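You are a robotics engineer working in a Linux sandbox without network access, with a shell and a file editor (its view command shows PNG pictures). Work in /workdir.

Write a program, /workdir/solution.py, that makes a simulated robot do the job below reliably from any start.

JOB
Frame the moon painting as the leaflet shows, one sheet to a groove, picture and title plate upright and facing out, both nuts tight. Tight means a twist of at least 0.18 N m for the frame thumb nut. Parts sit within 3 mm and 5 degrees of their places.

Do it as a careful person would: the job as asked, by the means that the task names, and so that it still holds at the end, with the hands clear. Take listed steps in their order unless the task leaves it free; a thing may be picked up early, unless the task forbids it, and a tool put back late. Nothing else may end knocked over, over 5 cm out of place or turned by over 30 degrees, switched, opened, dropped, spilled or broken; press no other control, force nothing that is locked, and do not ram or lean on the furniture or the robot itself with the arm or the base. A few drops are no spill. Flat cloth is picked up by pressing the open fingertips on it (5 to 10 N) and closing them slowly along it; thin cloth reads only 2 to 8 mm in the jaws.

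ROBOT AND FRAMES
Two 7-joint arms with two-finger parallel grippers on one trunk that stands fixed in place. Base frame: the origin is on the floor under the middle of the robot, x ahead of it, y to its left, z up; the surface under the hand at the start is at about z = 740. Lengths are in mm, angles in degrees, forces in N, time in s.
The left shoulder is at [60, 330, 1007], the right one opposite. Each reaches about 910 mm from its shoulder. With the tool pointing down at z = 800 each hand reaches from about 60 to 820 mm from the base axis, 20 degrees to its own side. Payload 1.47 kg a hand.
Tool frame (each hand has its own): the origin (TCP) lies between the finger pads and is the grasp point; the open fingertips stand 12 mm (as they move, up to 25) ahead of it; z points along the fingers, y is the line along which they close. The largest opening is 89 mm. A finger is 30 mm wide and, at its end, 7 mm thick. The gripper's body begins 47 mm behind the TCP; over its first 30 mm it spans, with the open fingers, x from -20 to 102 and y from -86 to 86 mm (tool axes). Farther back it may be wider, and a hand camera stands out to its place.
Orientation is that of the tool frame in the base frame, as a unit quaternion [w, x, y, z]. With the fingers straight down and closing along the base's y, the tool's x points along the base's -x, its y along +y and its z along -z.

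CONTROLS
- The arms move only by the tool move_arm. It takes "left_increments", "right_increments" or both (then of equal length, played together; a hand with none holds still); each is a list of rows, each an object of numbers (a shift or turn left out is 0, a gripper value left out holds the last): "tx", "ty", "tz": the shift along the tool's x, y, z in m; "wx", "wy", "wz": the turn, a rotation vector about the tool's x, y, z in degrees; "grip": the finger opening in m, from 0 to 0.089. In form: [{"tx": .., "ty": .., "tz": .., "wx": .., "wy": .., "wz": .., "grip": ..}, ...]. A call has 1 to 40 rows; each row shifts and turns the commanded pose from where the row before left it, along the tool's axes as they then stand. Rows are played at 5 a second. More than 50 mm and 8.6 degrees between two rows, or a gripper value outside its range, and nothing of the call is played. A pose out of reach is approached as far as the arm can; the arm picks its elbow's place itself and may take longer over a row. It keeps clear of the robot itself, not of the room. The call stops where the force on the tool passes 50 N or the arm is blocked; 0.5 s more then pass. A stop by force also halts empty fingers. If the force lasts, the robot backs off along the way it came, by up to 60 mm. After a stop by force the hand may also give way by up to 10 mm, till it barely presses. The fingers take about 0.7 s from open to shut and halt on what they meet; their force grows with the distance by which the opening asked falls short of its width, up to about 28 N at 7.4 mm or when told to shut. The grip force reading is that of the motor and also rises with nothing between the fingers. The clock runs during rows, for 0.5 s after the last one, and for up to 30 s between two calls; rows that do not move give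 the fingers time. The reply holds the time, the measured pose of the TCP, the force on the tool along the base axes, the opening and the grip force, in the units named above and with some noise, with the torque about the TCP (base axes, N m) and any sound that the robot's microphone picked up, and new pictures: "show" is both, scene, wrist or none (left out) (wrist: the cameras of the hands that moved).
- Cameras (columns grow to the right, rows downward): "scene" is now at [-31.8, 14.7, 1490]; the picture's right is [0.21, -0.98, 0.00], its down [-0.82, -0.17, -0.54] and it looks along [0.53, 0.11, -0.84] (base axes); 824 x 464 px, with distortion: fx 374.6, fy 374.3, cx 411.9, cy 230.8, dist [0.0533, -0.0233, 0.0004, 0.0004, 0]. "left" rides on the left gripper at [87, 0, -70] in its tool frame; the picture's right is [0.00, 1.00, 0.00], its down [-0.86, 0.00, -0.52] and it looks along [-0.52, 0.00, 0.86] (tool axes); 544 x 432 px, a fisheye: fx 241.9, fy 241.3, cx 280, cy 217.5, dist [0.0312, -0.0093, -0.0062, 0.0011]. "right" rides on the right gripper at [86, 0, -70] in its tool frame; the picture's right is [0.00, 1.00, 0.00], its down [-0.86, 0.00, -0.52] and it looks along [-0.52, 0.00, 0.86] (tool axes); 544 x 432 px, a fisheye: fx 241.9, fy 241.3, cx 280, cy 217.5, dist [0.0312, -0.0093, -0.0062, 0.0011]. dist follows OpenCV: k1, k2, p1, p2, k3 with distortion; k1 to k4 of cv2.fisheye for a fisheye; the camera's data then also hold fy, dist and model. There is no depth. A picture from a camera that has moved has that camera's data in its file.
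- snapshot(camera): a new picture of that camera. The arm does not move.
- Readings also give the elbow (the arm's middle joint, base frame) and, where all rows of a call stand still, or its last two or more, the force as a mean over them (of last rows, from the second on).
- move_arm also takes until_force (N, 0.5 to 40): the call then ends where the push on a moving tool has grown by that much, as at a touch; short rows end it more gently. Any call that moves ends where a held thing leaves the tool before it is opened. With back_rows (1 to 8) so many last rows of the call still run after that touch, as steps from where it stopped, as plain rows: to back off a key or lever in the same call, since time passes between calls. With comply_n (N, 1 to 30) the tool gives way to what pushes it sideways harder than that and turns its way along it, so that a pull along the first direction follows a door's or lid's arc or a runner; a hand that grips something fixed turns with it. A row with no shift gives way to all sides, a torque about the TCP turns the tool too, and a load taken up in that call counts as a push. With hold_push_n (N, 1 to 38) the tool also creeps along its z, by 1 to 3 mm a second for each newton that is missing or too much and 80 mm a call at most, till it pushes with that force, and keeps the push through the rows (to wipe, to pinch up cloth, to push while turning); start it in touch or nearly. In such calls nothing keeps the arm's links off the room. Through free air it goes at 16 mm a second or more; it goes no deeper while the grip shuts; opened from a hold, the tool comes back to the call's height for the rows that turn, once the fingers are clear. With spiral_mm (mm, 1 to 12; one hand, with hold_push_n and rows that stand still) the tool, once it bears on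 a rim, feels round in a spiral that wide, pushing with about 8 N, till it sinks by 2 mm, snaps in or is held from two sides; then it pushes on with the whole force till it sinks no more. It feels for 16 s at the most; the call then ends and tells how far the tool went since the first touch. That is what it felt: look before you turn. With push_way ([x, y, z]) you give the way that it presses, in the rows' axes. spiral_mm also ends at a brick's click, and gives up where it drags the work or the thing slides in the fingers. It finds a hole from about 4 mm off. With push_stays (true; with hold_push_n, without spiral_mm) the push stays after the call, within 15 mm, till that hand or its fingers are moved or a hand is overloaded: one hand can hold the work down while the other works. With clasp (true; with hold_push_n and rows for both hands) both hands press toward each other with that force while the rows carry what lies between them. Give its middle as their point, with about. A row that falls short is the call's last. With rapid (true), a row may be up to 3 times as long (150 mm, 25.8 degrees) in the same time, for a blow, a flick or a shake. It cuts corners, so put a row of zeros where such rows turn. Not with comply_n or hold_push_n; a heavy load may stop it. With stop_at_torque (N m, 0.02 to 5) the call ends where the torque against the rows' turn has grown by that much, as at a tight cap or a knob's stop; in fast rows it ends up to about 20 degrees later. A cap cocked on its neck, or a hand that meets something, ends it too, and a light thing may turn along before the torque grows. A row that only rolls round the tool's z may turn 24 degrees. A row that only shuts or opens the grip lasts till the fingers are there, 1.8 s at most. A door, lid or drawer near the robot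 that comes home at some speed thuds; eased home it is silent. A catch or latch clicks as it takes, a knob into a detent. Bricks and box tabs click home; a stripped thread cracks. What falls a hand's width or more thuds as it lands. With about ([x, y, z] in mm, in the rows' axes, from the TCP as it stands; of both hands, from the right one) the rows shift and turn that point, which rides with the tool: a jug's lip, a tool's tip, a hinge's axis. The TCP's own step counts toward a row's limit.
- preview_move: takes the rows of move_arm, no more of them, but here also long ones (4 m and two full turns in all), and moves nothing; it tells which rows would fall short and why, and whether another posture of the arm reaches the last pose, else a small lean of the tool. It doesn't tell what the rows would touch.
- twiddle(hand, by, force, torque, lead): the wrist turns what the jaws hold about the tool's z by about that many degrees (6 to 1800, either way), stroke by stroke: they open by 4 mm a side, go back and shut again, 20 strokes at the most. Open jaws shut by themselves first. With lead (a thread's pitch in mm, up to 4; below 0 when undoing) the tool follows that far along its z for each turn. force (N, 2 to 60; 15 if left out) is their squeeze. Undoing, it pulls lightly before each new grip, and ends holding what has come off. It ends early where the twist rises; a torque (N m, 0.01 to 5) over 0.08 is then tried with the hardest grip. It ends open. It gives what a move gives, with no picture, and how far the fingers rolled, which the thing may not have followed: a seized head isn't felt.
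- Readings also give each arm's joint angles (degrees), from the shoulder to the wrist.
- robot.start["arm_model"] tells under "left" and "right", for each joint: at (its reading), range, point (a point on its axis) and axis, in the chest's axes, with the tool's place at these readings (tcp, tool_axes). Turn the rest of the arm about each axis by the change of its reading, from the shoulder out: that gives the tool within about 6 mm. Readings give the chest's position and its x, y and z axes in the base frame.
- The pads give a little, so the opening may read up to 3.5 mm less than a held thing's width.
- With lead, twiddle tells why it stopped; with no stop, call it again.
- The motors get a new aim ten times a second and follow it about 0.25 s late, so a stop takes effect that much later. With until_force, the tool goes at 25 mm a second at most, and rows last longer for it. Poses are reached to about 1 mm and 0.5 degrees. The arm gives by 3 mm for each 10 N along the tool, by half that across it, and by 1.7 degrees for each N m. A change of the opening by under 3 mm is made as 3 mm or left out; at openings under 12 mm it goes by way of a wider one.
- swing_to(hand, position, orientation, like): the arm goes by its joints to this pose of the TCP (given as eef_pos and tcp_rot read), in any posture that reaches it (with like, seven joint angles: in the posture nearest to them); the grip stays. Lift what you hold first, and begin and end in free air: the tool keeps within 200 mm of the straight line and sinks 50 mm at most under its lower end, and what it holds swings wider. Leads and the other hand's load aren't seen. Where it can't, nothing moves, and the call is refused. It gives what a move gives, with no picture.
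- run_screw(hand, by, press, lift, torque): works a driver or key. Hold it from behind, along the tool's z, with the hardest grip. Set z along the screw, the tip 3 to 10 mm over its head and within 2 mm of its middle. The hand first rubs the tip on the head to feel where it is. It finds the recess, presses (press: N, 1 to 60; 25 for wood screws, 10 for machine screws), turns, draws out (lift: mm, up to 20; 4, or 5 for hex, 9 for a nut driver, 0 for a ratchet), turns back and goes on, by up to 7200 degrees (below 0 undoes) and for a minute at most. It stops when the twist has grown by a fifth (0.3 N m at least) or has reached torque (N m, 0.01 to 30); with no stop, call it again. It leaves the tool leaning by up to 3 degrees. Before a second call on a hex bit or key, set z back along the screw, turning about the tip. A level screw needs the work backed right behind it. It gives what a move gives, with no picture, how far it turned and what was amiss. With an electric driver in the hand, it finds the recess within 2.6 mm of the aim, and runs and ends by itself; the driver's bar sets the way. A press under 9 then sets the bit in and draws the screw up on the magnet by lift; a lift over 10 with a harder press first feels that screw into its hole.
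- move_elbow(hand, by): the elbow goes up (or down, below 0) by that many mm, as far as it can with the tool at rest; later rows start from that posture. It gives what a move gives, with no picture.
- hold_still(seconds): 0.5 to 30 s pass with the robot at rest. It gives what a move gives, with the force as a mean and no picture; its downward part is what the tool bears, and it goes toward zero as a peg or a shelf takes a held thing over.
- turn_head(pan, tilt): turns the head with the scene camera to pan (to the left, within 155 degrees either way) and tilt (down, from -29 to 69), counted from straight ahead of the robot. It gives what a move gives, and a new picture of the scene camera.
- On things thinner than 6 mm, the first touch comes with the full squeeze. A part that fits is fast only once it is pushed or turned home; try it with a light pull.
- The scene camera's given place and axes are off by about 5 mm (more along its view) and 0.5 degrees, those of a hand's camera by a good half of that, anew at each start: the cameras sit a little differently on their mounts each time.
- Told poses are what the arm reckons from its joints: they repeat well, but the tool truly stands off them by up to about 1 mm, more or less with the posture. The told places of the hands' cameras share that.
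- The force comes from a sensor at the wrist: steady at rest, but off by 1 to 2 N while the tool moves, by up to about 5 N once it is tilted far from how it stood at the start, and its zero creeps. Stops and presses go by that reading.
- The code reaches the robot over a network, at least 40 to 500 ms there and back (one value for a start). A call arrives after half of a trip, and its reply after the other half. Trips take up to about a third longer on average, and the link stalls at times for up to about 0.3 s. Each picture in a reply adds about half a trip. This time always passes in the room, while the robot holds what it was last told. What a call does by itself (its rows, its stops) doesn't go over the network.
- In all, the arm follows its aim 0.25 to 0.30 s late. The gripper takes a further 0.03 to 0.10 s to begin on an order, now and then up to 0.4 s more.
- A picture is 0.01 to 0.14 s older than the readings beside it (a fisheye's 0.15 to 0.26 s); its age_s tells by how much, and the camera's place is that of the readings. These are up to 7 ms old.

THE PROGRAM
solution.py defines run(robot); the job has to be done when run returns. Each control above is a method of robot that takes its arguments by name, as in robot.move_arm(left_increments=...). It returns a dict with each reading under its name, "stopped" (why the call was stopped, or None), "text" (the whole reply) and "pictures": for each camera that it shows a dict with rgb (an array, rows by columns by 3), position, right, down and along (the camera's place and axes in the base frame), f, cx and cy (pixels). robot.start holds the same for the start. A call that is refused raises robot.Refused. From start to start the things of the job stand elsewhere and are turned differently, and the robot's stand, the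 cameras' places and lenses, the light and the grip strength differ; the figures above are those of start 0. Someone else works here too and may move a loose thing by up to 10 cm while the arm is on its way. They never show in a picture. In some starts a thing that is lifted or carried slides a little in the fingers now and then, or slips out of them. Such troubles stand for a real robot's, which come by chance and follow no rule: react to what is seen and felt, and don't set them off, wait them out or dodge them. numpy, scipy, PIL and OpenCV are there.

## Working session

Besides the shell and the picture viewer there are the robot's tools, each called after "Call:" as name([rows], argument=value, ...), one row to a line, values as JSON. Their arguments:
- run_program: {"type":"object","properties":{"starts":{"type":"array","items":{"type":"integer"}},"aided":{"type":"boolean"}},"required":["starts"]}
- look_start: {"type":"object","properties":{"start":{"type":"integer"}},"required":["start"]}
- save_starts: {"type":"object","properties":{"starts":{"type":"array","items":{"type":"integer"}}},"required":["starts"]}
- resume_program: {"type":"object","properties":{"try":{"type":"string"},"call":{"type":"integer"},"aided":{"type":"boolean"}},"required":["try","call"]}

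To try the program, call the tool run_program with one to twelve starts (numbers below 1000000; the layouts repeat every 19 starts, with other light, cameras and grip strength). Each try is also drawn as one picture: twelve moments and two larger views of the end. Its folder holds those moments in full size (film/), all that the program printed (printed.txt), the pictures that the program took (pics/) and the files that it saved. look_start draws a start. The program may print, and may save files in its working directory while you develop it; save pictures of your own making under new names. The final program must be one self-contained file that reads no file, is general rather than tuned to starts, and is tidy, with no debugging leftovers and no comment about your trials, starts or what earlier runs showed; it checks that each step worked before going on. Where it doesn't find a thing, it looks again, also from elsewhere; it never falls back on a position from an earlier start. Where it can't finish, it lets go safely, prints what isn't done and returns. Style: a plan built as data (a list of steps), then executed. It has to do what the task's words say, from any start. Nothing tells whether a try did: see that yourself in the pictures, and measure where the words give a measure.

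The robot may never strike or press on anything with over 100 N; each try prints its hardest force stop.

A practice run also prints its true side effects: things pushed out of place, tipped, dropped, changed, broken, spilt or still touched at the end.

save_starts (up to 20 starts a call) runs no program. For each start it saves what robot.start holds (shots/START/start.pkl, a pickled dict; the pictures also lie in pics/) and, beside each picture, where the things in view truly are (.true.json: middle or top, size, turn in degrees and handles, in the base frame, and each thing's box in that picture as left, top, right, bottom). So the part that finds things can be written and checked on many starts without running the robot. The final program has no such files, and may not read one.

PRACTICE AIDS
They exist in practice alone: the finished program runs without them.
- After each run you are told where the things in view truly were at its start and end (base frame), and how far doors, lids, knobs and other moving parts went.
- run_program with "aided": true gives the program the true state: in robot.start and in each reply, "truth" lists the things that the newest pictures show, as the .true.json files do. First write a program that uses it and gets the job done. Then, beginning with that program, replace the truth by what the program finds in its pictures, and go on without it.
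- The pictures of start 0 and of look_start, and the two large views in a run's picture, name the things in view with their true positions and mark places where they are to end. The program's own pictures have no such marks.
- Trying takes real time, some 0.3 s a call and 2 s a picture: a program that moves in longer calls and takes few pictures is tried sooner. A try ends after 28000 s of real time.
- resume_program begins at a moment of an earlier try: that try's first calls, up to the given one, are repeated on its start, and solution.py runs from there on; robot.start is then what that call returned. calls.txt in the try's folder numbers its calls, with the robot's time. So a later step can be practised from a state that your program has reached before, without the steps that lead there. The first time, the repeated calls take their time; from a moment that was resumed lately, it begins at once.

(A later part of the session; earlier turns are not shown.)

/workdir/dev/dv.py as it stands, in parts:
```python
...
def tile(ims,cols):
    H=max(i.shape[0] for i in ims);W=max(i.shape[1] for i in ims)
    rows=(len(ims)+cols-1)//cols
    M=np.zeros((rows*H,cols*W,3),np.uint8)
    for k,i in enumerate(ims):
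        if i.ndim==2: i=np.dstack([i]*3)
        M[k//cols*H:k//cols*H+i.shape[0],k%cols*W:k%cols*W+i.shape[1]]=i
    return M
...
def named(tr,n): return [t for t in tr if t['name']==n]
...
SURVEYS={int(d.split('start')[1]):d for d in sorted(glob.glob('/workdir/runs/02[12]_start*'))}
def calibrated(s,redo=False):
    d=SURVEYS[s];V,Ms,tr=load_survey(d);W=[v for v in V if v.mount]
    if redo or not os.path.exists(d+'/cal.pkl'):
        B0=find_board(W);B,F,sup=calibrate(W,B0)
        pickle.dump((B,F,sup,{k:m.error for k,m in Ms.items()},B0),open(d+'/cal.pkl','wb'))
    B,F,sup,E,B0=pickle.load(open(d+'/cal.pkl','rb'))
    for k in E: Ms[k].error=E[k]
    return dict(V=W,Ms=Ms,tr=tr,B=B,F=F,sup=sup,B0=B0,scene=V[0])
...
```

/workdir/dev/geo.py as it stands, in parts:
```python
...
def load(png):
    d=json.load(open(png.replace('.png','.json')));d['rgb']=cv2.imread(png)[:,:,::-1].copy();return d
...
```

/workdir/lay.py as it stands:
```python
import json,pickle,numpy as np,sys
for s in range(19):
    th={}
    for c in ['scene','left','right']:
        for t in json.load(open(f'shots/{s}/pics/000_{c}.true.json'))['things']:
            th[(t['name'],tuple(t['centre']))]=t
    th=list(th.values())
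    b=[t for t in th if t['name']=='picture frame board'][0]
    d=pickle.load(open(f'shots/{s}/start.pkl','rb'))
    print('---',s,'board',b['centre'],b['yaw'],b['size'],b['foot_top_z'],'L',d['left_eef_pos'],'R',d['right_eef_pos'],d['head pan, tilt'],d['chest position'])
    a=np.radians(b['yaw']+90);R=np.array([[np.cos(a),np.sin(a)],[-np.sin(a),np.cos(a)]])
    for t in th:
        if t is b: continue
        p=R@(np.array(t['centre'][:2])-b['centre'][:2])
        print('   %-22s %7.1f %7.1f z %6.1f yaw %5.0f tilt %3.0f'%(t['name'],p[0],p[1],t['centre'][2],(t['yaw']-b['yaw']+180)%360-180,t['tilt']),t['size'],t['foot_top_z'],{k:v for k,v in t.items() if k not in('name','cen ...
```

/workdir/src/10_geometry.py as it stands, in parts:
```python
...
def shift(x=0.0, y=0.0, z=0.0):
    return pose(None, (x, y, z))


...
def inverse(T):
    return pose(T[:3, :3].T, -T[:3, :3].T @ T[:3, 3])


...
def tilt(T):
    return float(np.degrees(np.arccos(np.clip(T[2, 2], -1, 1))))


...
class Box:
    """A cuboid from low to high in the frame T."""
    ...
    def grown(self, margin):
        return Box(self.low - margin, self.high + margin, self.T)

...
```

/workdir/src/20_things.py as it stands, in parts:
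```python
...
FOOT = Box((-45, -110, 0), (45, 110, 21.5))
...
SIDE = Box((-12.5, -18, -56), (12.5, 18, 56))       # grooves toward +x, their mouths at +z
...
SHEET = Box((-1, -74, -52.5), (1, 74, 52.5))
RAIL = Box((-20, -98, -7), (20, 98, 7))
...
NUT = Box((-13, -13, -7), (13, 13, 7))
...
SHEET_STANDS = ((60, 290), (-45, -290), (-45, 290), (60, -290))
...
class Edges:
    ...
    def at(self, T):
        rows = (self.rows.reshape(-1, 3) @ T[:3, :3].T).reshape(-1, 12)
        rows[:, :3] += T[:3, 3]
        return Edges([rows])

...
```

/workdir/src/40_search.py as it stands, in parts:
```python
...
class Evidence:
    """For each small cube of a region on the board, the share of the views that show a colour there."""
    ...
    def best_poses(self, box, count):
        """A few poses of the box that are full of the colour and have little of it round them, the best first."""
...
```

```bash
cd /workdir && cat src/50_hand.py dev/dv.py dev/x_survey.py dev/xlib.py dev/build.sh
```

```text
# ---------------------------------------------------------------- moving a hand

DOWN = turn(Y, 180)                 # fingers down, the hand's camera toward the robot


class Trouble(Exception):
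    """A step did not go as planned."""


class Slipped(Trouble):
    """The held thing has left the fingers."""


def pointing_down(x, y, z, yaw, pitch=0.0):
    """A pose of the tool. Pitch leans it over to its camera's side."""
    return level(x, y, z, yaw) @ turn(Y, -pitch) @ DOWN


def lean_and_twist(T):
    """A tool's orientation as a twist about the vertical, followed by a lean (a rotation vector)."""
    axis = np.cross(-Z, T[:3, 2])
    lean = unit(axis) * np.degrees(np.arctan2(np.linalg.norm(axis), -T[2, 2]))
    return lean, heading((nudge(np.r_[0, 0, 0, -lean]) @ T @ DOWN)[:3, 0])


def between(S, T, step=40.0, extra_twist=0.0):
    """Poses along the straight way from S to T, the last being T."""
    (lean0, twist0), (lean1, twist1) = lean_and_twist(S), lean_and_twist(T)
    twist = wrap(twist1 - twist0) + extra_twist
    count = int(max(distance(S, T) / step, (abs(twist) + np.linalg.norm(lean1 - lean0)) / 7.5)) + 1
    return [nudge(np.r_[S[:3, 3] + s * (T[:3, 3] - S[:3, 3]), lean0 + s * (lean1 - lean0)])
            @ turn(Z, twist0 + s * twist) @ DOWN for s in np.arange(1, count + 1) / count]


def rows_through(start, poses):
    rows = []
    for T in poses:
        step = inverse(start) @ T
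        values = np.r_[step[:3, 3] / 1000, turn_vector(step)]
        rows.append({key: float(value) for key, value in zip(('tx', 'ty', 'tz', 'wx', 'wy', 'wz'), values)})
        start = T
    return rows


class Hand:
    """One arm with its gripper and camera."""

    ARM_LENGTH, WRIST_BEHIND, WRIST_OFFSET = 649.0, 247.0, 76.0

    def __init__(self, robot, name):
        self.robot, self.name, self.reply = robot, name, robot.start
        self.sign = 1 if name == 'left' else -1
        self.mount = Mount(self.pose, robot.start['pictures'][name])
        self.shoulder = vec(*robot.start['chest position']) + robot.start['arm_model'][name]['point'][0]
        self.rest = shift(*self.shoulder) @ pointing_down(220, 240 * self.sign, 90, 130 * self.sign)

    def reading(self, key):
        return np.array(self.reply[f'{self.name}_{key}'], float)

    @property
    def pose(self):
        w, x, y, z = self.reading('tcp_rot')
        return pose(Rotation.from_quat([x, y, z, w]).as_matrix(), self.reading('eef_pos'))

    @property
    def opening(self):
        return float(self.reading('opening'))

    # What the arm can reach

    def spare_reach(self, T):
        """By how much the arm is longer than it needs to be for this pose, or for each of these."""
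        T = np.asarray(T)
        way = T[..., :3, 2]
        to_wrist = T[..., :3, 3] - self.WRIST_BEHIND * way - self.shoulder
        across = unit(to_wrist - (to_wrist * way).sum(-1, keepdims=True) * way)
        return self.ARM_LENGTH - np.linalg.norm(to_wrist - self.WRIST_OFFSET * across, axis=-1)

    def within_reach(self, T, spare=15.0):
        """The pose, drawn toward the shoulder as far as need be."""
        inward = unit((self.shoulder - T[:3, 3]) * (1, 1, 0))
        poses = [shift(*inward * back) @ T for back in range(0, 500, 5)]
        return poses[int(np.argmax(self.spare_reach(poses) > spare))]

    def roll(self, T):
        """About where the last joint stands at this pose, from -180 to 180."""
        return (self.sign * (lean_and_twist(T)[1] - heading(T[:3, 3] - self.shoulder))) % 360 - 180

    def windings(self, T):
        """The whole turns to add on the way to T so that the last joint stays in its range, the likeliest first."""
        S = self.pose
        swing = wrap(heading(T[:3, 3] - self.shoulder) - heading(S[:3, 3] - self.shoulder))
        twist = wrap(lean_and_twist(T)[1] - lean_and_twist(S)[1])
        joint = self.reading('joint angles')[6]
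        roll = joint + wrap(self.roll(S) - joint)
        ends = {extra: abs(roll + self.sign * (twist + extra - swing)) for extra in (0, 360, -360)}
        return sorted((extra for extra in ends if ends[extra] < 215), key=ends.get)

    def reaches(self, poses):
        """Whether the robot says that it can pass through these poses from where it is."""
        if len(poses) > 40:
            poses = [poses[i] for i in np.linspace(0, len(poses) - 1, 40).round().astype(int)]
        try:
            reply = self.robot.preview_move(**{f'{self.name}_increments': rows_through(self.pose, poses)})
        except self.robot.Refused:
            return False
        return 'fall short' not in reply['text']

    # Moves

    def call(self, control, **arguments):
        """One call to the robot. Gives why it stopped, or ''."""
        try:
            self.reply = getattr(self.robot, control)(**arguments)
        except self.robot.Refused as refusal:
            raise Trouble(f'the {self.name} arm refused a move: {refusal}') from None
        stopped = self.reply['stopped'] or ''
        if 'left the tool' in stopped:
            raise Slipped(f'it slipped out of the {self.name} hand')
        return stopped

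    def play(self, rows, **options):
        return self.call('move_arm', **{f'{self.name}_increments': rows}, **options)

    def look(self):
        self.play([{}], show='wrist')
        return View(self.reply['pictures'][self.name], self.mount, self.opening)

    def grip(self, opening):
        self.play([{'grip': opening / 1000}, {}])

    def follow(self, poses, **options):
        """Pass through the poses. True if a touch (until_force) ended the move."""
        for first in range(0, len(poses), 40):
            part = poses[first:first + 40]
            stopped = self.play(rows_through(self.pose, part), **options)
            if 'as much as was asked' in stopped:
                return True
            if stopped or distance(self.pose, part[-1]) > 6 or angle(self.pose, part[-1]) > 3:
                raise Trouble(f'the {self.name} hand did not get to its pose {stopped}'.strip())
        return False

    def move(self, T, step=40.0):
        self.follow(between(self.pose, T, step))

    def settle(self, T):
        """Go to a pose nearby, and take out what the readings show it to be off."""
        for _ in range(3):
            self.move(T, 15)
            self.play([{}])
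            if distance(self.pose, T) < 0.45 and angle(self.pose, T) < 0.25:
                break

    def touch(self, T, force, step=2.5):
        """Go toward T until something pushes back with the force. True if it did."""
        return self.follow(between(self.pose, T, step), until_force=force)

    def ways(self, goal, boxes, obstacles):
        """Clear ways to the goal for the boxes on the tool: straight there, or up, across and down."""
        start = self.pose
        ends = clearance([start, goal], boxes, obstacles)
        lowest = max(start[2, 3], goal[2, 3])
        for extra, room in itertools.product(self.windings(goal), (28, 14, 6)):
            for rise in (0, 40, 80, 120, 160, 200, 250, 300):
                up, down = (self.within_reach(raised(T, lowest + rise - T[2, 3]), 8) for T in (start, goal))
                if rise == 0 and min(ends) >= room:
                    up, down = start, goal
                legs = between(start, up, 10), between(up, down, 10, extra), between(down, goal, 10)
                needs = min(ends[0] - 1, room), min(max(ends.min() - 1, 6), room), min(ends[1] - 1, room)
                needs = (needs[0], room if distance(start, goal) > 60 else needs[1], needs[2])
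                if all(clearance(leg, boxes, obstacles).min() >= need for leg, need in zip(legs, needs)):
                    yield between(start, up, 25) + between(up, down, 40, extra) + between(down, goal, 25)
                    break

    def travel(self, goal, obstacles, load=()):
        """Go to the goal clear of the obstacles. False, with no move made, if there is no way."""
        for way in self.ways(goal, gripper_boxes(self.opening) + list(load), obstacles):
            if self.reaches(way):
                self.follow(way)
                return True
        return False


import sys,glob,json,pickle,os
src=''.join(open(f).read() for f in sorted(glob.glob('/workdir/src/*.py')))
exec(compile(src,'src','exec'))
np.set_printoptions(precision=2,suppress=True,linewidth=170)
def loadpic(png):
    d=json.load(open(png.replace('.png','.json')));d['rgb']=cv2.imread(png)[:,:,::-1].copy();return d
def qpose(r,h):
    q=r[h+'_tcp_rot'];return pose(Rotation.from_quat([q[1],q[2],q[3],q[0]]).as_matrix(),r[h+'_eef_pos'])
def tile(ims,cols):
    H=max(i.shape[0] for i in ims);W=max(i.shape[1] for i in ims)
    rows=(len(ims)+cols-1)//cols
    M=np.zeros((rows*H,cols*W,3),np.uint8)
    for k,i in enumerate(ims):
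        if i.ndim==2: i=np.dstack([i]*3)
        M[k//cols*H:k//cols*H+i.shape[0],k%cols*W:k%cols*W+i.shape[1]]=i
    return M
def draw(view,terms=(),x=None,sc=2,crop=None,pts=None):
    im=cv2.resize(view.rgb[:,:,::-1],None,fx=sc,fy=sc,interpolation=cv2.INTER_CUBIC)
    for t in terms:
        if t.view is not view: continue
        px=view.pixels(place(t.where(x),t.points));m=t.misses(x)
        for p,mm,s in zip(px,m,t.strength):
            c=(0,255,0) if abs(mm)<0.9 and s>0.3 else (0,0,255)
            cv2.circle(im,tuple(int(round(a)) for a in (p+0.5)*sc-0.5),1 if sc>1.5 else 0,c,-1)
    if pts is not None:
        for p in view.project(pts): cv2.circle(im,tuple(int(round(a)) for a in (p+0.5)*sc-0.5),1 if sc>1.5 else 0,(255,0,255),-1)
    if crop: im=im[int(crop[1]*sc):int(crop[3]*sc),int(crop[0]*sc):int(crop[2]*sc)]
    return im
def ortho(view,T,ur,vr,sc=10,gr=5,gamma=0.7):
    U,V=np.meshgrid(np.arange(ur[0],ur[1],1/sc),np.arange(vr[0],vr[1],1/sc))
    m=view.project(place(T,np.stack([U,V,0*U],-1))).astype(np.float32)
    im=cv2.remap(view.rgb,m[...,0],m[...,1],cv2.INTER_CUBIC)[:,:,::-1].copy()
    im=(255*(im/255.)**gamma).astype(np.uint8)
    if gr:
        for a in np.arange(np.ceil(ur[0]/gr)*gr,ur[1],gr):
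            for b in np.arange(np.ceil(vr[0]/gr)*gr,vr[1],gr):
                cv2.circle(im,(int(round((a-ur[0])*sc)),int(round((b-vr[0])*sc))),1,(0,255,0),-1)
            cv2.putText(im,'%d'%a,(int((a-ur[0])*sc)-6,10),0,0.35,(0,255,255),1)
        for b in np.arange(np.ceil(vr[0]/gr)*gr,vr[1],gr): cv2.putText(im,'%d'%b,(0,int((b-vr[0])*sc)+4),0,0.35,(0,255,255),1)
    return im
def load_survey(d):
    S=pickle.load(open(d+'/survey.pkl','rb'))
    Ms={}
    for h,T in S['mounts'].items():
        m=Mount.__new__(Mount);m.told=T;m.error=np.eye(4);Ms[h]=m
    V=[View(p,Ms.get(h),o) for h,p,o in S['views']]
    return V,Ms,S['truth']
def tpose(t,dy=90): return level(*t['centre'],t['yaw']+dy)
def named(tr,n): return [t for t in tr if t['name']==n]
def P4(a): return level(a[0],a[1],a[2],a[3])
def edge_offsets(terms,x,minn=20,tol=1.8):
    import collections
    acc=collections.defaultdict(list)
    for t in terms:
        m=t.misses(x);T=t.where(x);base=t.view.pixels(place(T,t.points))
        D=np.stack([((t.view.pixels(place(T,t.points+0.1*e))-base)*t.normals).sum(1)/0.1 for e in np.eye(3)],1)
        for p,mm,dd,s in zip(t.points,m,D,t.strength):
            ax=np.abs(dd).argmin() if np.abs(dd).min()<0.02 else None
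            i=np.abs(t.edges.rows[:,:3]-p).sum(1).argmin(); ax=np.abs(t.edges.rows[i,3:6]).argmax()
            if s>.5 and abs(mm)<tol: acc[(getattr(t,'tag',''),'xyz'[ax],tuple(float(round(v,2)) for v in np.delete(p,ax)))].append(np.r_[np.delete(dd,ax),-mm])
    for k in sorted(acc):
        a=np.array(acc[k])
        if len(a)<minn: continue
        w=np.ones(len(a))
        for it in range(5):
            N=a[:,:2].T@(a[:,:2]*w[:,None])+0.3*np.eye(2);s=np.linalg.solve(N,a[:,:2].T@(w*a[:,2]));r=a[:,:2]@s-a[:,2];w=1/(1+(r/0.5)**2)
        print(k,len(a),'->',np.array(k[2])+s,'+-',0.4*np.sqrt(np.diag(np.linalg.inv(N))),'rms %.2f'%np.median(np.abs(r)))
def layout(s):
    th={}
    for c in ['scene','left','right']:
        for t in json.load(open(f'/workdir/shots/{s%19}/pics/000_{c}.true.json'))['things']: th[(t['name'],tuple(t['centre']))]=t
    return list(th.values())
_ls=load_survey
def load_survey(d):
    V,Ms,_=_ls(d);return V,Ms,layout(int(d.split('start')[1]))
SURVEYS={int(d.split('start')[1]):d for d in sorted(glob.glob('/workdir/runs/02[12]_start*'))}
def calibrated(s,redo=False):
    d=SURVEYS[s];V,Ms,tr=load_survey(d);W=[v for v in V if v.mount]
    if redo or not os.path.exists(d+'/cal.pkl'):
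        B0=find_board(W);B,F,sup=calibrate(W,B0)
        pickle.dump((B,F,sup,{k:m.error for k,m in Ms.items()},B0),open(d+'/cal.pkl','wb'))
    B,F,sup,E,B0=pickle.load(open(d+'/cal.pkl','rb'))
    for k in E: Ms[k].error=E[k]
    return dict(V=W,Ms=Ms,tr=tr,B=B,F=F,sup=sup,B0=B0,scene=V[0])
def xyz(T): return np.r_[T[:3,3],heading(T[:3,0])]
import pickle
SURVEY = ((-30, 270, 270, 70, 0), (110, 240, 280, 165, 0), (10, 120, 240, 265, 0), (-70, 60, 250, 180, -20),
          (-70, -10, 260, 95, 20), (110, -10, 280, 30, 0))
def run(robot):
    hands=[Hand(robot,'left'),Hand(robot,'right')]
    obst=[Box((-2000,-2000,0),(2000,2000,TABLE_HEIGHT+180))]
    for h in hands: 
        if not h.travel(h.rest,obst): print('no rest',h.name)
    out=[]
    r=robot.turn_head(pan=14,tilt=54); out.append(('scene',r['pictures']['scene'],None))
    B=find_board([View(r['pictures']['scene'])])
    views=[];log=[]
    for h in hands:
        for x,y,z,yaw,pitch in SURVEY:
            T=h.within_reach(B@pointing_down(x,y*h.sign,z,yaw*h.sign,pitch))
            if h.travel(T,obst):
                v=h.look(); views.append(v); out.append((h.name,v.picture,h.opening)); log.append((h.name,round(h.roll(T)),h.reading('joint angles').round().tolist()))
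            else: print('unreachable',h.name,x,y,round(h.roll(T)))
        if not h.travel(h.rest,obst): print('no rest',h.name)
        log.append((h.name,'rest',h.reading('joint angles').round().tolist()))
    h.grip(0); print('grip',h.reading('grip_force'))
    pickle.dump(dict(views=out,mounts={h.name:h.mount.told for h in hands},truth=None,B=B,log=log),open('survey.pkl','wb'))
import pickle, json
np.set_printoptions(precision=1,suppress=True,linewidth=170)
SHOTS=[]
def travel(h,T,opening=None,step=45):
    roll=h.reading('joint angles')[6]
    for extra in h.windings(h.aim,T,roll):
        way=between(h.aim,T,extra,step)
        if h.reaches(way):
            h.follow(way,opening); return True
    print('unreachable',h.name,T[:3,3].round(),round(lean_and_twist(T)[1]),'spare %.0f roll %.0f'%(h.spare_reach(T),h.roll(T))); return False
def shot(h,tag=''):
    v=h.look(); SHOTS.append((h.name,v.picture,h.opening,tag)); pickle.dump(dict(views=[s[:3] for s in SHOTS],tags=[s[3] for s in SHOTS],mounts={h.name:h.mount.told},truth=None),open('survey.pkl','wb')); return v
def st(h,tag):
    print(tag,'p',h.pose[:3,3],'F',h.force,'T',h.reading('wrist_torque').round(2).tolist(),'open',h.opening,'t',h.reply['t'],h.reply.get('sound',''))
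def tp(t,dy=90): return level(*t['centre'],t['yaw']+dy)
def named(tr,n): return [t for t in tr if t['name']==n]
def scene(robot): return robot.snapshot(camera='scene')['truth']
def brief(tr,*names):
    for t in tr:
        if any(n in t['name'] for n in names): print('   ',t['name'],t['centre'],t['yaw'],t['tilt'])
def revive(robot):
    if 'arm_model' in robot.start and len(robot.start.get('pictures',{}))==3: return
    r=robot.move_arm(left_increments=[{}],right_increments=[{}],show='both')
    r.setdefault('arm_model',{'left':{'point':[[60,330,0]]},'right':{'point':[[60,-330,0]]}})
    robot.start=r
def settle(h,T,tol=0.35):
    h.resync=lambda:None
    h.move(T,20)
    for i in range(4):
        h.play([{}]); h.aim=h.pose
        if distance(h.pose,T)<tol and angle(h.pose,T)<0.2: break
        h.move(T)
    h.aim=T
def lower(h,z,force=5,tag='',spiral=3):
    for i in range(4):
        hit=h.touch(shift(0,0,z-1.5-h.aim[2,3])@h.aim,force,3); st(h,tag+' lower %s want %.1f'%(hit,z))
        if h.pose[2,3]<z+1.5 or not spiral: return
        h.play([{}]*3,hold_push_n=6,spiral_mm=spiral); print('  spiral:',h.reply['stopped']); h.aim=pose(h.aim[:3,:3],h.pose[:3,3]); st(h,'  after')
def tx(h):
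    t=h.reply['text']; print('   TEXT:',' | '.join(l for l in t.split('\n') if not l.startswith(('left_','right_','chest','head','t:','left joints','right joints'))))
#!/bin/bash
# build.sh [extra files]: concatenate the sources into solution.py
cd /workdir; cat src/*.py "$@" > solution.py; python3 -m py_compile solution.py && wc -l solution.py
```

```bash
cd /workdir && cat dev/t_maps.py dev/mont.py; python3 lay.py | head -80; python3 - <<'E'
import json
t=json.load(open('/workdir/shots/0/pics/000_scene.true.json'))
for x in t['things']: print(x)
E
```

```text
from dv import *
ims=[]
for s,i in ((19,5),(21,7),(24,3),(35,11),(25,5),(23,9)):
    c=calibrated(s);v=c['V'][i];t=tints(v,c['B']);m=v.without([])
    ims+= [v.rgb[:360,:,::-1],(255*np.dstack([paper(*t),brass(*t),walnut(*t)])*m[...,None]).astype(np.uint8)[:360]]
cv2.imwrite('../pics/m.png',cv2.resize(tile(ims,4),None,fx=0.85,fy=0.85,interpolation=cv2.INTER_AREA))
import sys,cv2,numpy as np
# mont.py out scale cols [rot] files...
out=sys.argv[1];sc=float(sys.argv[2]);cols=int(sys.argv[3]);fs=sys.argv[4:]
rot=False
if fs[0]=='rot': rot=True;fs=fs[1:]
ims=[]
for f in fs:
    im=cv2.imread(f)
    if rot and 'scene' not in f: im=im[::-1,::-1].copy()
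    im=cv2.resize(im,None,fx=sc,fy=sc,interpolation=cv2.INTER_CUBIC if sc>1 else cv2.INTER_AREA)
    cv2.putText(im,'/'.join(f.split('/')[-3:]).replace('pics/','').replace('.png',''),(4,16),0,0.5,(0,255,255),1)
    ims.append(im)
H=max(i.shape[0] for i in ims);W=max(i.shape[1] for i in ims)
rows=(len(ims)+cols-1)//cols
M=np.zeros((rows*H,cols*W,3),np.uint8)
for k,i in enumerate(ims): M[k//cols*H:k//cols*H+i.shape[0],k%cols*W:k%cols*W+i.shape[1]]=i
cv2.imwrite(out,M)
--- 0 board [392.0, 88.0, 757.0] -89.0 [800.0, 320.0, 34.0] [740.0, 774.0] L [442.5, 136.8, 1007.5] R [377.9, -267.3, 1086.6] [11.8, 57.1] [0.1, 0.1, 1007.0]
   frame foot                30.0     0.5 z  829.0 yaw     0 tilt   0 [220.0, 90.0, 154.0] [752.0, 905.0] 
   grooved frame side       202.3   -39.5 z  791.0 yaw   179 tilt  49 [25.0, 36.0, 112.0] [740.0, 841.0] 
   grooved frame side       201.9  -178.6 z  789.0 yaw    90 tilt  45 [25.0, 36.0, 112.0] [740.0, 837.0] 
   backing board             58.1   290.0 z  808.0 yaw     0 tilt   3 [148.0, 2.0, 105.0] [756.0, 861.0] 
   moon painting            -44.1  -289.3 z  808.0 yaw     0 tilt   3 [148.0, 2.0, 105.0] [756.0, 861.0] 
   window mount             -41.9   290.8 z  808.0 yaw     0 tilt   3 [148.0, 2.0, 105.0] [756.0, 861.0] 
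   acrylic pane              60.9  -290.1 z  808.0 yaw     0 tilt   3 [148.0, 2.0, 105.0] [756.0, 861.0] 
   frame top rail          -109.1    -7.1 z  759.0 yaw  -179 tilt   0 [196.0, 40.0, 14.0] [752.0, 766.0] 
   title plate             -116.3  -189.0 z  767.0 yaw     0 tilt   0 [60.0, 2.0, 22.0] [756.0, 778.0] 
   frame thumb nut          -71.7   133.3 z  759.0 yaw  -166 tilt   0 [26.0, 26.0, 14.0] [752.0, 766.0] 
   frame thumb nut           91.7  -190.6 z  759.0 yaw   108 tilt   0 [26.0, 26.0, 14.0] [752.0, 766.0] 
   picture frame leaflet    318.5    28.4 z  873.0 yaw    -4 tilt   0 [420.0, 193.0, 265.0] [740.0, 1005.0] 
--- 1 board [540.0, 111.0, 757.0] -92.0 [800.0, 320.0, 34.0] [740.0, 774.0] L [434.8, 158.8, 1007.0] R [419.3, -196.2, 1064.2] [10.3, 50.9] [-0.1, -0.1, 1007.1]
   frame foot                30.0     0.0 z  829.0 yaw     0 tilt   0 [220.0, 90.0, 154.0] [752.0, 905.0] 
   grooved frame side      -145.1    58.0 z  808.0 yaw  -156 tilt   0 [25.0, 36.0, 112.0] [752.0, 864.0] 
   grooved frame side      -139.0   -30.9 z  808.0 yaw    97 tilt   0 [25.0, 36.0, 112.0] [752.0, 864.0] 
   backing board             54.9   290.1 z  808.0 yaw     0 tilt   3 [148.0, 2.0, 105.0] [756.0, 861.0] 
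   moon painting            -40.9  -290.6 z  808.0 yaw     0 tilt   3 [148.0, 2.0, 105.0] [756.0, 861.0] 
   window mount             -45.1   289.6 z  808.0 yaw     0 tilt   3 [148.0, 2.0, 105.0] [756.0, 861.0] 
   acrylic pane              65.1  -288.9 z  808.0 yaw     0 tilt   3 [148.0, 2.0, 105.0] [756.0, 861.0] 
   frame top rail           -85.0    -1.0 z  759.0 yaw     0 tilt   0 [196.0, 40.0, 14.0] [752.0, 766.0] 
   title plate             -113.4  -191.1 z  767.0 yaw     0 tilt   0 [60.0, 2.0, 22.0] [756.0, 778.0] 
   frame thumb nut           24.1   169.9 z  759.0 yaw  -173 tilt   0 [26.0, 26.0, 14.0] [752.0, 766.0] 
   frame thumb nut          -56.9  -146.1 z  759.0 yaw   -53 tilt   0 [26.0, 26.0, 14.0] [752.0, 766.0] 
   picture frame leaflet    304.9    37.7 z  873.0 yaw     2 tilt   0 [420.0, 193.0, 265.0] [740.0, 1005.0] 
--- 2 board [434.0, 81.0, 757.0] -91.0 [800.0, 320.0, 34.0] [740.0, 774.0] L [448.9, 112.2, 1054.5] R [477.9, -238.4, 1011.9] [10.6, 55.6] [-0.0, 0.1, 1006.9]
   frame foot                30.0     0.5 z  829.0 yaw     0 tilt   0 [220.0, 90.0, 154.0] [752.0, 905.0] 
   grooved frame side       221.7  -152.2 z  788.0 yaw   -94 tilt  46 [25.0, 36.0, 112.0] [740.0, 836.0] 
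   grooved frame side         6.1  -174.9 z  808.0 yaw  -127 tilt   0 [25.0, 36.0, 112.0] [752.0, 864.0] 
   backing board             55.9   291.0 z  808.0 yaw     0 tilt   3 [148.0, 2.0, 105.0] [756.0, 861.0] 
   moon painting            -41.9  -289.8 z  808.0 yaw     0 tilt   3 [148.0, 2.0, 105.0] [756.0, 861.0] 
   window mount             -44.1   290.3 z  808.0 yaw     0 tilt   3 [148.0, 2.0, 105.0] [756.0, 861.0] 
   acrylic pane              63.1  -288.9 z  808.0 yaw     0 tilt   3 [148.0, 2.0, 105.0] [756.0, 861.0] 
   frame top rail           -85.0    -0.5 z  759.0 yaw     0 tilt   0 [196.0, 40.0, 14.0] [752.0, 766.0] 
   title plate             -114.7  -190.0 z  767.0 yaw     0 tilt   0 [60.0, 2.0, 22.0] [756.0, 778.0] 
   frame thumb nut           12.5   142.2 z  759.0 yaw   -18 tilt   0 [26.0, 26.0, 14.0] [752.0, 766.0] 
   frame thumb nut          141.2   -69.5 z  759.0 yaw   -92 tilt   0 [26.0, 26.0, 14.0] [752.0, 766.0] 
   picture frame leaflet    348.1    -0.9 z  873.0 yaw    -8 tilt   0 [420.0, 193.0, 265.0] [740.0, 1005.0] 
--- 3 board [441.0, 204.0, 757.0] -90.0 [800.0, 320.0, 34.0] [740.0, 774.0] L [402.0, 229.7, 1051.8] R [510.5, -100.0, 1043.5] [20.6, 55.1] [-0.2, -0.1, 1007.0]
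   frame foot                30.0     0.0 z  829.0 yaw     0 tilt   0 [220.0, 90.0, 154.0] [752.0, 905.0] 
   grooved frame side       138.0    94.0 z  808.0 yaw   -78 tilt   0 [25.0, 36.0, 112.0] [752.0, 864.0] 
   grooved frame side         0.0  -179.0 z  808.0 yaw   154 tilt   0 [25.0, 36.0, 112.0] [752.0, 864.0] 
   backing board             60.0   290.0 z  808.0 yaw     0 tilt   3 [148.0, 2.0, 105.0] [756.0, 861.0] 
   moon painting            -45.0  -289.0 z  808.0 yaw     0 tilt   3 [148.0, 2.0, 105.0] [756.0, 861.0] 
   window mount             -40.0   291.0 z  808.0 yaw     0 tilt   3 [148.0, 2.0, 105.0] [756.0, 861.0] 
   acrylic pane              60.0  -290.0 z  808.0 yaw     0 tilt   3 [148.0, 2.0, 105.0] [756.0, 861.0] 
   frame top rail           -85.0     1.0 z  759.0 yaw     0 tilt   0 [196.0, 40.0, 14.0] [752.0, 766.0] 
   title plate             -116.0  -189.0 z  767.0 yaw     0 tilt   0 [60.0, 2.0, 22.0] [756.0, 778.0] 
   frame thumb nut          -57.0   146.0 z  759.0 yaw   -10 tilt   0 [26.0, 26.0, 14.0] [752.0, 766.0] 
   frame thumb nut         -151.0  -107.0 z  759.0 yaw    83 tilt   0 [26.0, 26.0, 14.0] [752.0, 766.0] 
   picture frame leaflet    321.0    53.0 z  873.0 yaw     2 tilt   0 [420.0, 193.0, 265.0] [740.0, 1005.0] 
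--- 4 board [435.0, 110.0, 757.0] -90.0 [800.0, 320.0, 34.0] [740.0, 774.0] L [434.3, 160.5, 1019.8] R [483.0, -331.1, 1050.4] [6.7, 58.3] [-0.1, 0.1, 1006.9]
   frame foot                30.0     0.0 z  829.0 yaw     0 tilt   0 [220.0, 90.0, 154.0] [752.0, 905.0] 
   grooved frame side       128.0   213.0 z  808.0 yaw   -96 tilt   0 [25.0, 36.0, 112.0] [752.0, 864.0] 
   grooved frame side        64.0  -175.0 z  808.0 yaw    96 tilt   0 [25.0, 36.0, 112.0] [752.0, 864.0] 
   backing board             57.0   290.0 z  808.0 yaw     0 tilt   3 [148.0, 2.0, 105.0] [756.0, 861.0] 
   moon painting            -43.0  -290.0 z  808.0 yaw     0 tilt   3 [148.0, 2.0, 105.0] [756.0, 861.0] 
   window mount             -43.0   290.0 z  808.0 yaw     0 tilt   3 [148.0, 2.0, 105.0] [756.0, 861.0] 
   acrylic pane              62.0  -290.0 z  808.0 yaw     0 tilt   3 [148.0, 2.0, 105.0] [756.0, 861.0] 
   frame top rail           -65.0   -34.0 z  759.0 yaw    -4 tilt   0 [196.0, 40.0, 14.0] [752.0, 766.0] 
   title plate             -115.0  -190.0 z  767.0 yaw     0 tilt   0 [60.0, 2.0, 22.0] [756.0, 778.0] 
   frame thumb nut          -21.0   174.0 z  759.0 yaw   -15 tilt   0 [26.0, 26.0, 14.0] [752.0, 766.0] 
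   frame thumb nut         -172.0  -140.0 z  749.0 yaw    18 tilt  23 [26.0, 26.0, 14.0] [737.0, 762.0] 
   picture frame leaflet    360.0     3.0 z  873.0 yaw   -16 tilt   0 [420.0, 193.0, 265.0] [740.0, 1005.0] 
--- 5 board [426.0, 88.0, 757.0] -90.0 [800.0, 320.0, 34.0] [740.0, 774.0] L [436.3, 154.7, 1042.1] R [435.2, -156.9, 1019.7] [4.0, 57.7] [0.0, -0.1, 1006.9]
   frame foot                30.0     0.0 z  829.0 yaw     0 tilt   0 [220.0, 90.0, 154.0] [752.0, 905.0] 
   grooved frame side      -127.0   224.0 z  808.0 yaw  -172 tilt   0 [25.0, 36.0, 112.0] [752.0, 864.0] 
   grooved frame side       150.0    36.0 z  808.0 yaw   175 tilt   0 [25.0, 36.0, 112.0] [752.0, 864.0] 
   backing board             59.0   290.0 z  808.0 yaw     0 tilt   3 [148.0, 2.0, 105.0] [756.0, 861.0] 
   moon painting            -46.0  -289.0 z  808.0 yaw     0 tilt   3 [148.0, 2.0, 105.0] [756.0, 861.0] 
   window mount             -41.0   291.0 z  808.0 yaw     0 tilt   3 [148.0, 2.0, 105.0] [756.0, 861.0] 
   acrylic pane              60.0  -290.0 z  808.0 yaw     0 tilt   3 [148.0, 2.0, 105.0] [756.0, 861.0] 
   frame top rail           -85.0     1.0 z  759.0 yaw     0 tilt   0 [196.0, 40.0, 14.0] [752.0, 766.0] 
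   title plate             -117.0  -189.0 z  767.0 yaw     0 tilt   0 [60.0, 2.0, 22.0] [756.0, 778.0] 
   frame thumb nut          -62.0   147.0 z  759.0 yaw    56 tilt   0 [26.0, 26.0, 14.0] [752.0, 766.0] 
   frame thumb nut         -168.0   -12.0 z  753.0 yaw    56 tilt  73 [26.0, 26.0, 14.0] [736.0, 769.0] 
   picture frame leaflet    314.0    30.0 z  873.0 yaw    -1 tilt   0 [420.0, 193.0, 265.0] [740.0, 1005.0] 
--- 6 board [486.0, 164.0, 757.0] -89.0 [800.0, 320.0, 34.0] [740.0, 774.0] L [401.8, 229.7, 1038.2] R [368.0, -134.1, 1100.1] [12.5, 52.6] [-0.0, -0.0, 1006.9]
   frame foot                30.0     0.5 z  829.0 yaw     0 tilt   0 [220.0, 90.0, 154.0] [752.0, 905.0] 
{'name': 'frame foot', 'centre': [422.0, 89.0, 829.0], 'size': [220.0, 90.0, 154.0], 'yaw': -89.0, 'tilt': 0, 'foot_top_z': [752.0, 905.0], 'box': [369, 188, 470, 264]}
{'name': 'grooved frame side', 'centre': [595.0, 52.0, 791.0], 'size': [25.0, 36.0, 112.0], 'yaw': 90.0, 'tilt': 49, 'foot_top_z': [740.0, 841.0], 'box': [439, 152, 458, 200]}
{'name': 'grooved frame side', 'centre': [597.0, -87.0, 789.0], 'size': [25.0, 36.0, 112.0], 'yaw': 1.0, 'tilt': 45, 'foot_top_z': [740.0, 837.0], 'box': [493, 160, 518, 209]}
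{'name': 'backing board', 'centre': [445.0, 379.0, 808.0], 'size': [148.0, 2.0, 105.0], 'yaw': -89.0, 'tilt': 3, 'foot_top_z': [756.0, 861.0], 'box': [261, 177, 335, 214]}
{'name': 'moon painting', 'centre': [353.0, -202.0, 808.0], 'size': [148.0, 2.0, 105.0], 'yaw': -89.0, 'tilt': 3, 'foot_top_z': [756.0, 861.0], 'box': [512, 260, 607, 296]}
{'name': 'window mount', 'centre': [345.0, 378.0, 808.0], 'size': [148.0, 2.0, 105.0], 'yaw': -89.0, 'tilt': 3, 'foot_top_z': [756.0, 861.0], 'box': [241, 213, 321, 249]}
{'name': 'acrylic pane', 'centre': [458.0, -201.0, 808.0], 'size': [148.0, 2.0, 105.0], 'yaw': -89.0, 'tilt': 3, 'foot_top_z': [756.0, 861.0], 'box': [515, 215, 602, 255]}
{'name': 'frame top rail', 'centre': [283.0, 79.0, 759.0], 'size': [196.0, 40.0, 14.0], 'yaw': 92.0, 'tilt': 0, 'foot_top_z': [752.0, 766.0], 'box': [364, 276, 459, 311]}
{'name': 'title plate', 'centre': [279.0, -103.0, 767.0], 'size': [60.0, 2.0, 22.0], 'yaw': -89.0, 'tilt': 0, 'foot_top_z': [756.0, 778.0], 'box': [483, 305, 515, 316]}
{'name': 'frame thumb nut', 'centre': [318.0, 220.0, 759.0], 'size': [26.0, 26.0, 14.0], 'yaw': 105.0, 'tilt': 0, 'foot_top_z': [752.0, 766.0], 'box': [346, 260, 358, 272]}
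{'name': 'frame thumb nut', 'centre': [487.0, -101.0, 759.0], 'size': [26.0, 26.0, 14.0], 'yaw': 19.0, 'tilt': 0, 'foot_top_z': [752.0, 766.0], 'box': [499, 223, 511, 234]}
{'name': 'picture frame board', 'centre': [392.0, 88.0, 757.0], 'size': [800.0, 320.0, 34.0], 'yaw': -89.0, 'tilt': 0, 'foot_top_z': [740.0, 774.0], 'box': [221, 173, 607, 358]}
{'name': 'picture frame leaflet', 'centre': [710.0, 122.0, 873.0], 'size': [420.0, 193.0, 265.0], 'yaw': -93.0, 'tilt': 0, 'foot_top_z': [740.0, 1005.0], 'box': [344, 48, 534, 193]}Traceback (most recent call last):
  File "/workdir/lay.py", line 15, in <module>
    print('   %-22s %7.1f %7.1f z %6.1f yaw %5.0f tilt %3.0f'%(t['name'],p[0],p[1],t['centre'][2],(t['yaw']-b['yaw']+180)%360-180,t['tilt']),t['size'],t['foot_top_z'],{k:v for k,v in t.items() if k not in('name','centre','size','yaw','tilt','foot_top_z','box')} or '')
    ~~~~~^^^^^^^^^^^^^^^^^^^^^^^^^^^^^^^^^^^^^^^^^^^^^^^^^^^^^^^^^^^^^^^^^^^^^^^^^^^^^^^^^^^^^^^^^^^^^^^^^^^^^^^^^^^^^^^^^^^^^^^^^^^^^^^^^^^^^^^^^^^^^^^^^^^^^^^^^^^^^^^^^^^^^^^^^^^^^^^^^^^^^^^^^^^^^^^^^^^^^^^^^^^^^^^^^^^^^^^^^^^^^^^^^^^^^^^^^^^^^^^^^^^^^^^^^^^^^^^^^^^
BrokenPipeError: [Errno 32] Broken pipe
```

```bash
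cd /workdir && python3 - <<'E'
exec(open('dev/dv.py').read())
c=calibrated(19)
cv2.imwrite('pics/s19.png',tile([v.rgb[:,:,::-1] for v in c['V']],3))
E
```

```text
(no output)
```

View /workdir/pics/s19.png

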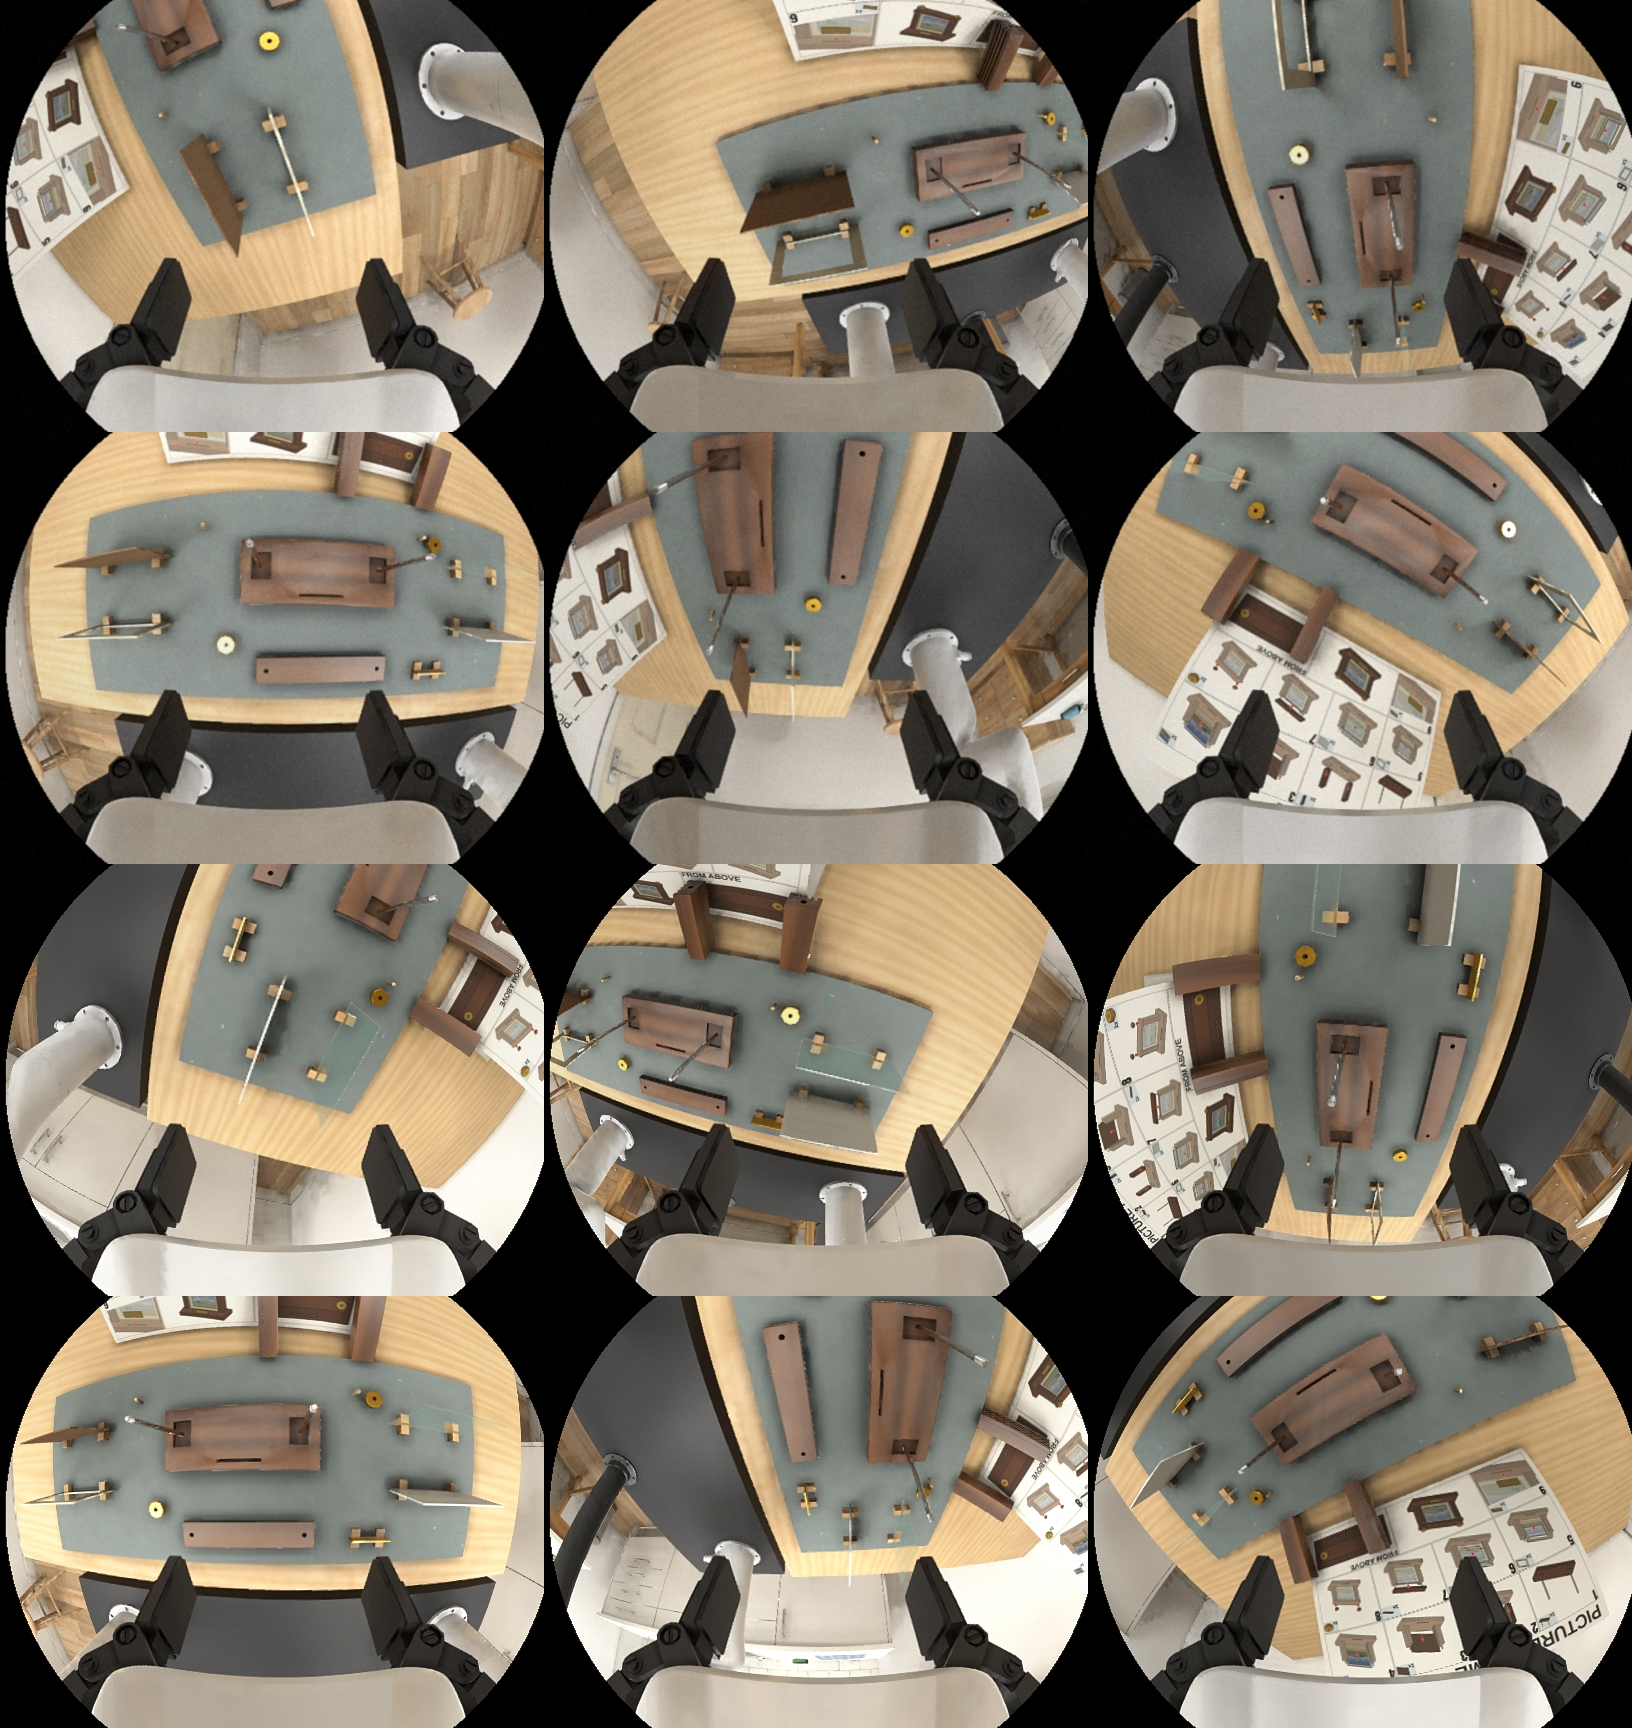

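```bash
cd /workdir && cat > dev/t_search.py <<'E'
from dv import *
import time
def report(name,found,tr,B):
    for sc,T in found:
        ts=named(tr,name);d=[np.linalg.norm(T[:3,3]-t['centre']) for t in ts];t=ts[int(np.argmin(d))]
        print('   %-18s %.2f'%(name,sc),(inverse(B)@T)[:3,3].round(),'off %.0f'%min(d),'tilt %.0f/%.0f'%(min(tilt(T),180-tilt(T)),t['tilt']))
for s in (map(int,sys.argv[1:]) if sys.argv[1:] else SURVEYS):
    c=calibrated(s);V,B,F,tr=c['V'],c['B'],c['F'],c['tr']
    t0=time.time()
    known=[FOOT.at(F)]+[SHEET.at(B@shift(*st,56)).grown(3) for st in SHEET_STANDS]
    E=Evidence(V,walnut,B,Box((-200,-440,-12),(330,440,125),B),known,5)
    t1=time.time()
    print(s,s%19)
    report('grooved frame side',E.best_poses(SIDE,4),tr,B)
    report('frame top rail',E.best_poses(RAIL,3),tr,B)
    t2=time.time()
    E=Evidence(V,brass,B,Box((-200,-440,-12),(200,440,25),B),known,3)
    report('frame thumb nut',E.best_poses(NUT,4),tr,B)
    print('   time %.1f %.1f %.1f'%(t1-t0,t2-t1,time.time()-t2))
E
cd dev; python3 t_search.py 19 21 23 24 35
```

```text
19 0
   grooved frame side 0.77 [-113.  -14.    3.] off 318 tilt 90/49
   grooved frame side 0.64 [209. -39.  28.] off 14 tilt 60/49
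   grooved frame side 0.61 [231. -77.  51.] off 49 tilt 74/49
   grooved frame side 0.61 [232. -72.  24.] off 48 tilt 73/49
   frame top rail     0.57 [ 239. -101.    5.] off 361 tilt 47/0
   frame top rail     0.56 [237. -96.  53.] off 361 tilt 51/0
   frame top rail     0.56 [ 226. -114.   37.] off 353 tilt 46/0
   frame thumb nut    0.64 [  93. -191.    9.] off 2 tilt 50/0
   frame thumb nut    0.62 [  93. -191.    8.] off 2 tilt 55/0
   frame thumb nut    0.62 [  92. -190.   11.] off 3 tilt 58/0
   frame thumb nut    0.43 [-71. 133.  10.] off 2 tilt 62/0
   time 0.5 0.8 0.9
21 2
   grooved frame side 0.79 [-86.  37.   3.] off 238 tilt 90/0
   grooved frame side 0.78 [-86. -39.   2.] off 173 tilt 90/0
   grooved frame side 0.71 [-86.  38.  10.] off 237 tilt 86/0
   grooved frame side 0.69 [-84. -24.  13.] off 182 tilt 81/0
   frame top rail     0.72 [-87.  -2.   6.] off 4 tilt 1/0
   frame top rail     0.66 [-85.  -1.  16.] off 9 tilt 50/0
   frame top rail     0.57 [-71.   7.  34.] off 30 tilt 83/0
   frame thumb nut    0.70 [ 14. 142.   8.] off 0 tilt 60/0
   frame thumb nut    0.69 [ 13. 142.   9.] off 2 tilt 50/0
   frame thumb nut    0.69 [141. -70.   9.] off 2 tilt 90/0
   frame thumb nut    0.38 [-119. -190.   12.] off 288 tilt 54/0
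   time 0.4 0.7 0.9
23 4
   grooved frame side 0.79 [-64.   2.   2.] off 226 tilt 90/0
   grooved frame side 0.75 [129. 213.  48.] off 9 tilt 2/0
   grooved frame side 0.74 [-63. -71.   8.] off 173 tilt 89/0
   grooved frame side 0.69 [-56.   5.  11.] off 223 tilt 85/0
   frame top rail     0.71 [-54. -35.   8.] off 10 tilt 73/0
   frame top rail     0.68 [-64. -38.  15.] off 8 tilt 48/0
   frame top rail     0.58 [-74. -34.  -1.] off 13 tilt 21/0
   frame thumb nut    0.64 [-173. -140.   -0.] off 4 tilt 56/23
   frame thumb nut    0.61 [-171. -141.    3.] off 6 tilt 47/23
   frame thumb nut    0.60 [-22. 174.  10.] off 3 tilt 89/0
   frame thumb nut    0.28 [-119. -192.   12.] off 74 tilt 54/23
   time 0.5 0.7 0.8
24 5
   grooved frame side 0.80 [-87. -37.   4.] off 252 tilt 89/0
   grooved frame side 0.79 [-87.  42.   3.] off 192 tilt 90/0
   grooved frame side 0.71 [149.  37.  49.] off 8 tilt 0/0
   grooved frame side 0.69 [-84. -35.  13.] off 246 tilt 84/0
   frame top rail     0.76 [-87.   4.  -1.] off 10 tilt 8/0
   frame top rail     0.49 [225. -55.  28.] off 317 tilt 55/0
   frame top rail     0.45 [148.  35.  65.] off 244 tilt 88/0
   frame thumb nut    0.54 [-63. 145.  12.] off 5 tilt 50/0
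   frame thumb nut    0.54 [-168.  -14.    3.] off 2 tilt 70/73
   frame thumb nut    0.52 [-168.  -15.    3.] off 2 tilt 63/73
   frame thumb nut    0.51 [-63. 147.   8.] off 2 tilt 38/0
   time 0.4 0.8 0.9
35 16
   grooved frame side 0.70 [149.  97.  49.] off 8 tilt 2/0
   grooved frame side 0.67 [234. -33.   7.] off 150 tilt 90/90
   grooved frame side 0.61 [231. -29.  29.] off 152 tilt 60/0
   grooved frame side 0.56 [226. -42.  35.] off 143 tilt 41/90
   frame top rail     0.49 [228.  10.  30.] off 326 tilt 66/0
   frame top rail     0.47 [209.  13.  31.] off 308 tilt 48/0
   frame top rail     0.44 [219. -13.  60.] off 318 tilt 45/0
   frame thumb nut    0.65 [-172.  104.    1.] off 2 tilt 52/26
   frame thumb nut    0.57 [-172.  105.    1.] off 3 tilt 74/26
   frame thumb nut    0.51 [-109.  166.   10.] off 3 tilt 37/0
   frame thumb nut    0.26 [-119. -193.   12.] off 302 tilt 54/26
   time 0.4 0.7 0.9
```

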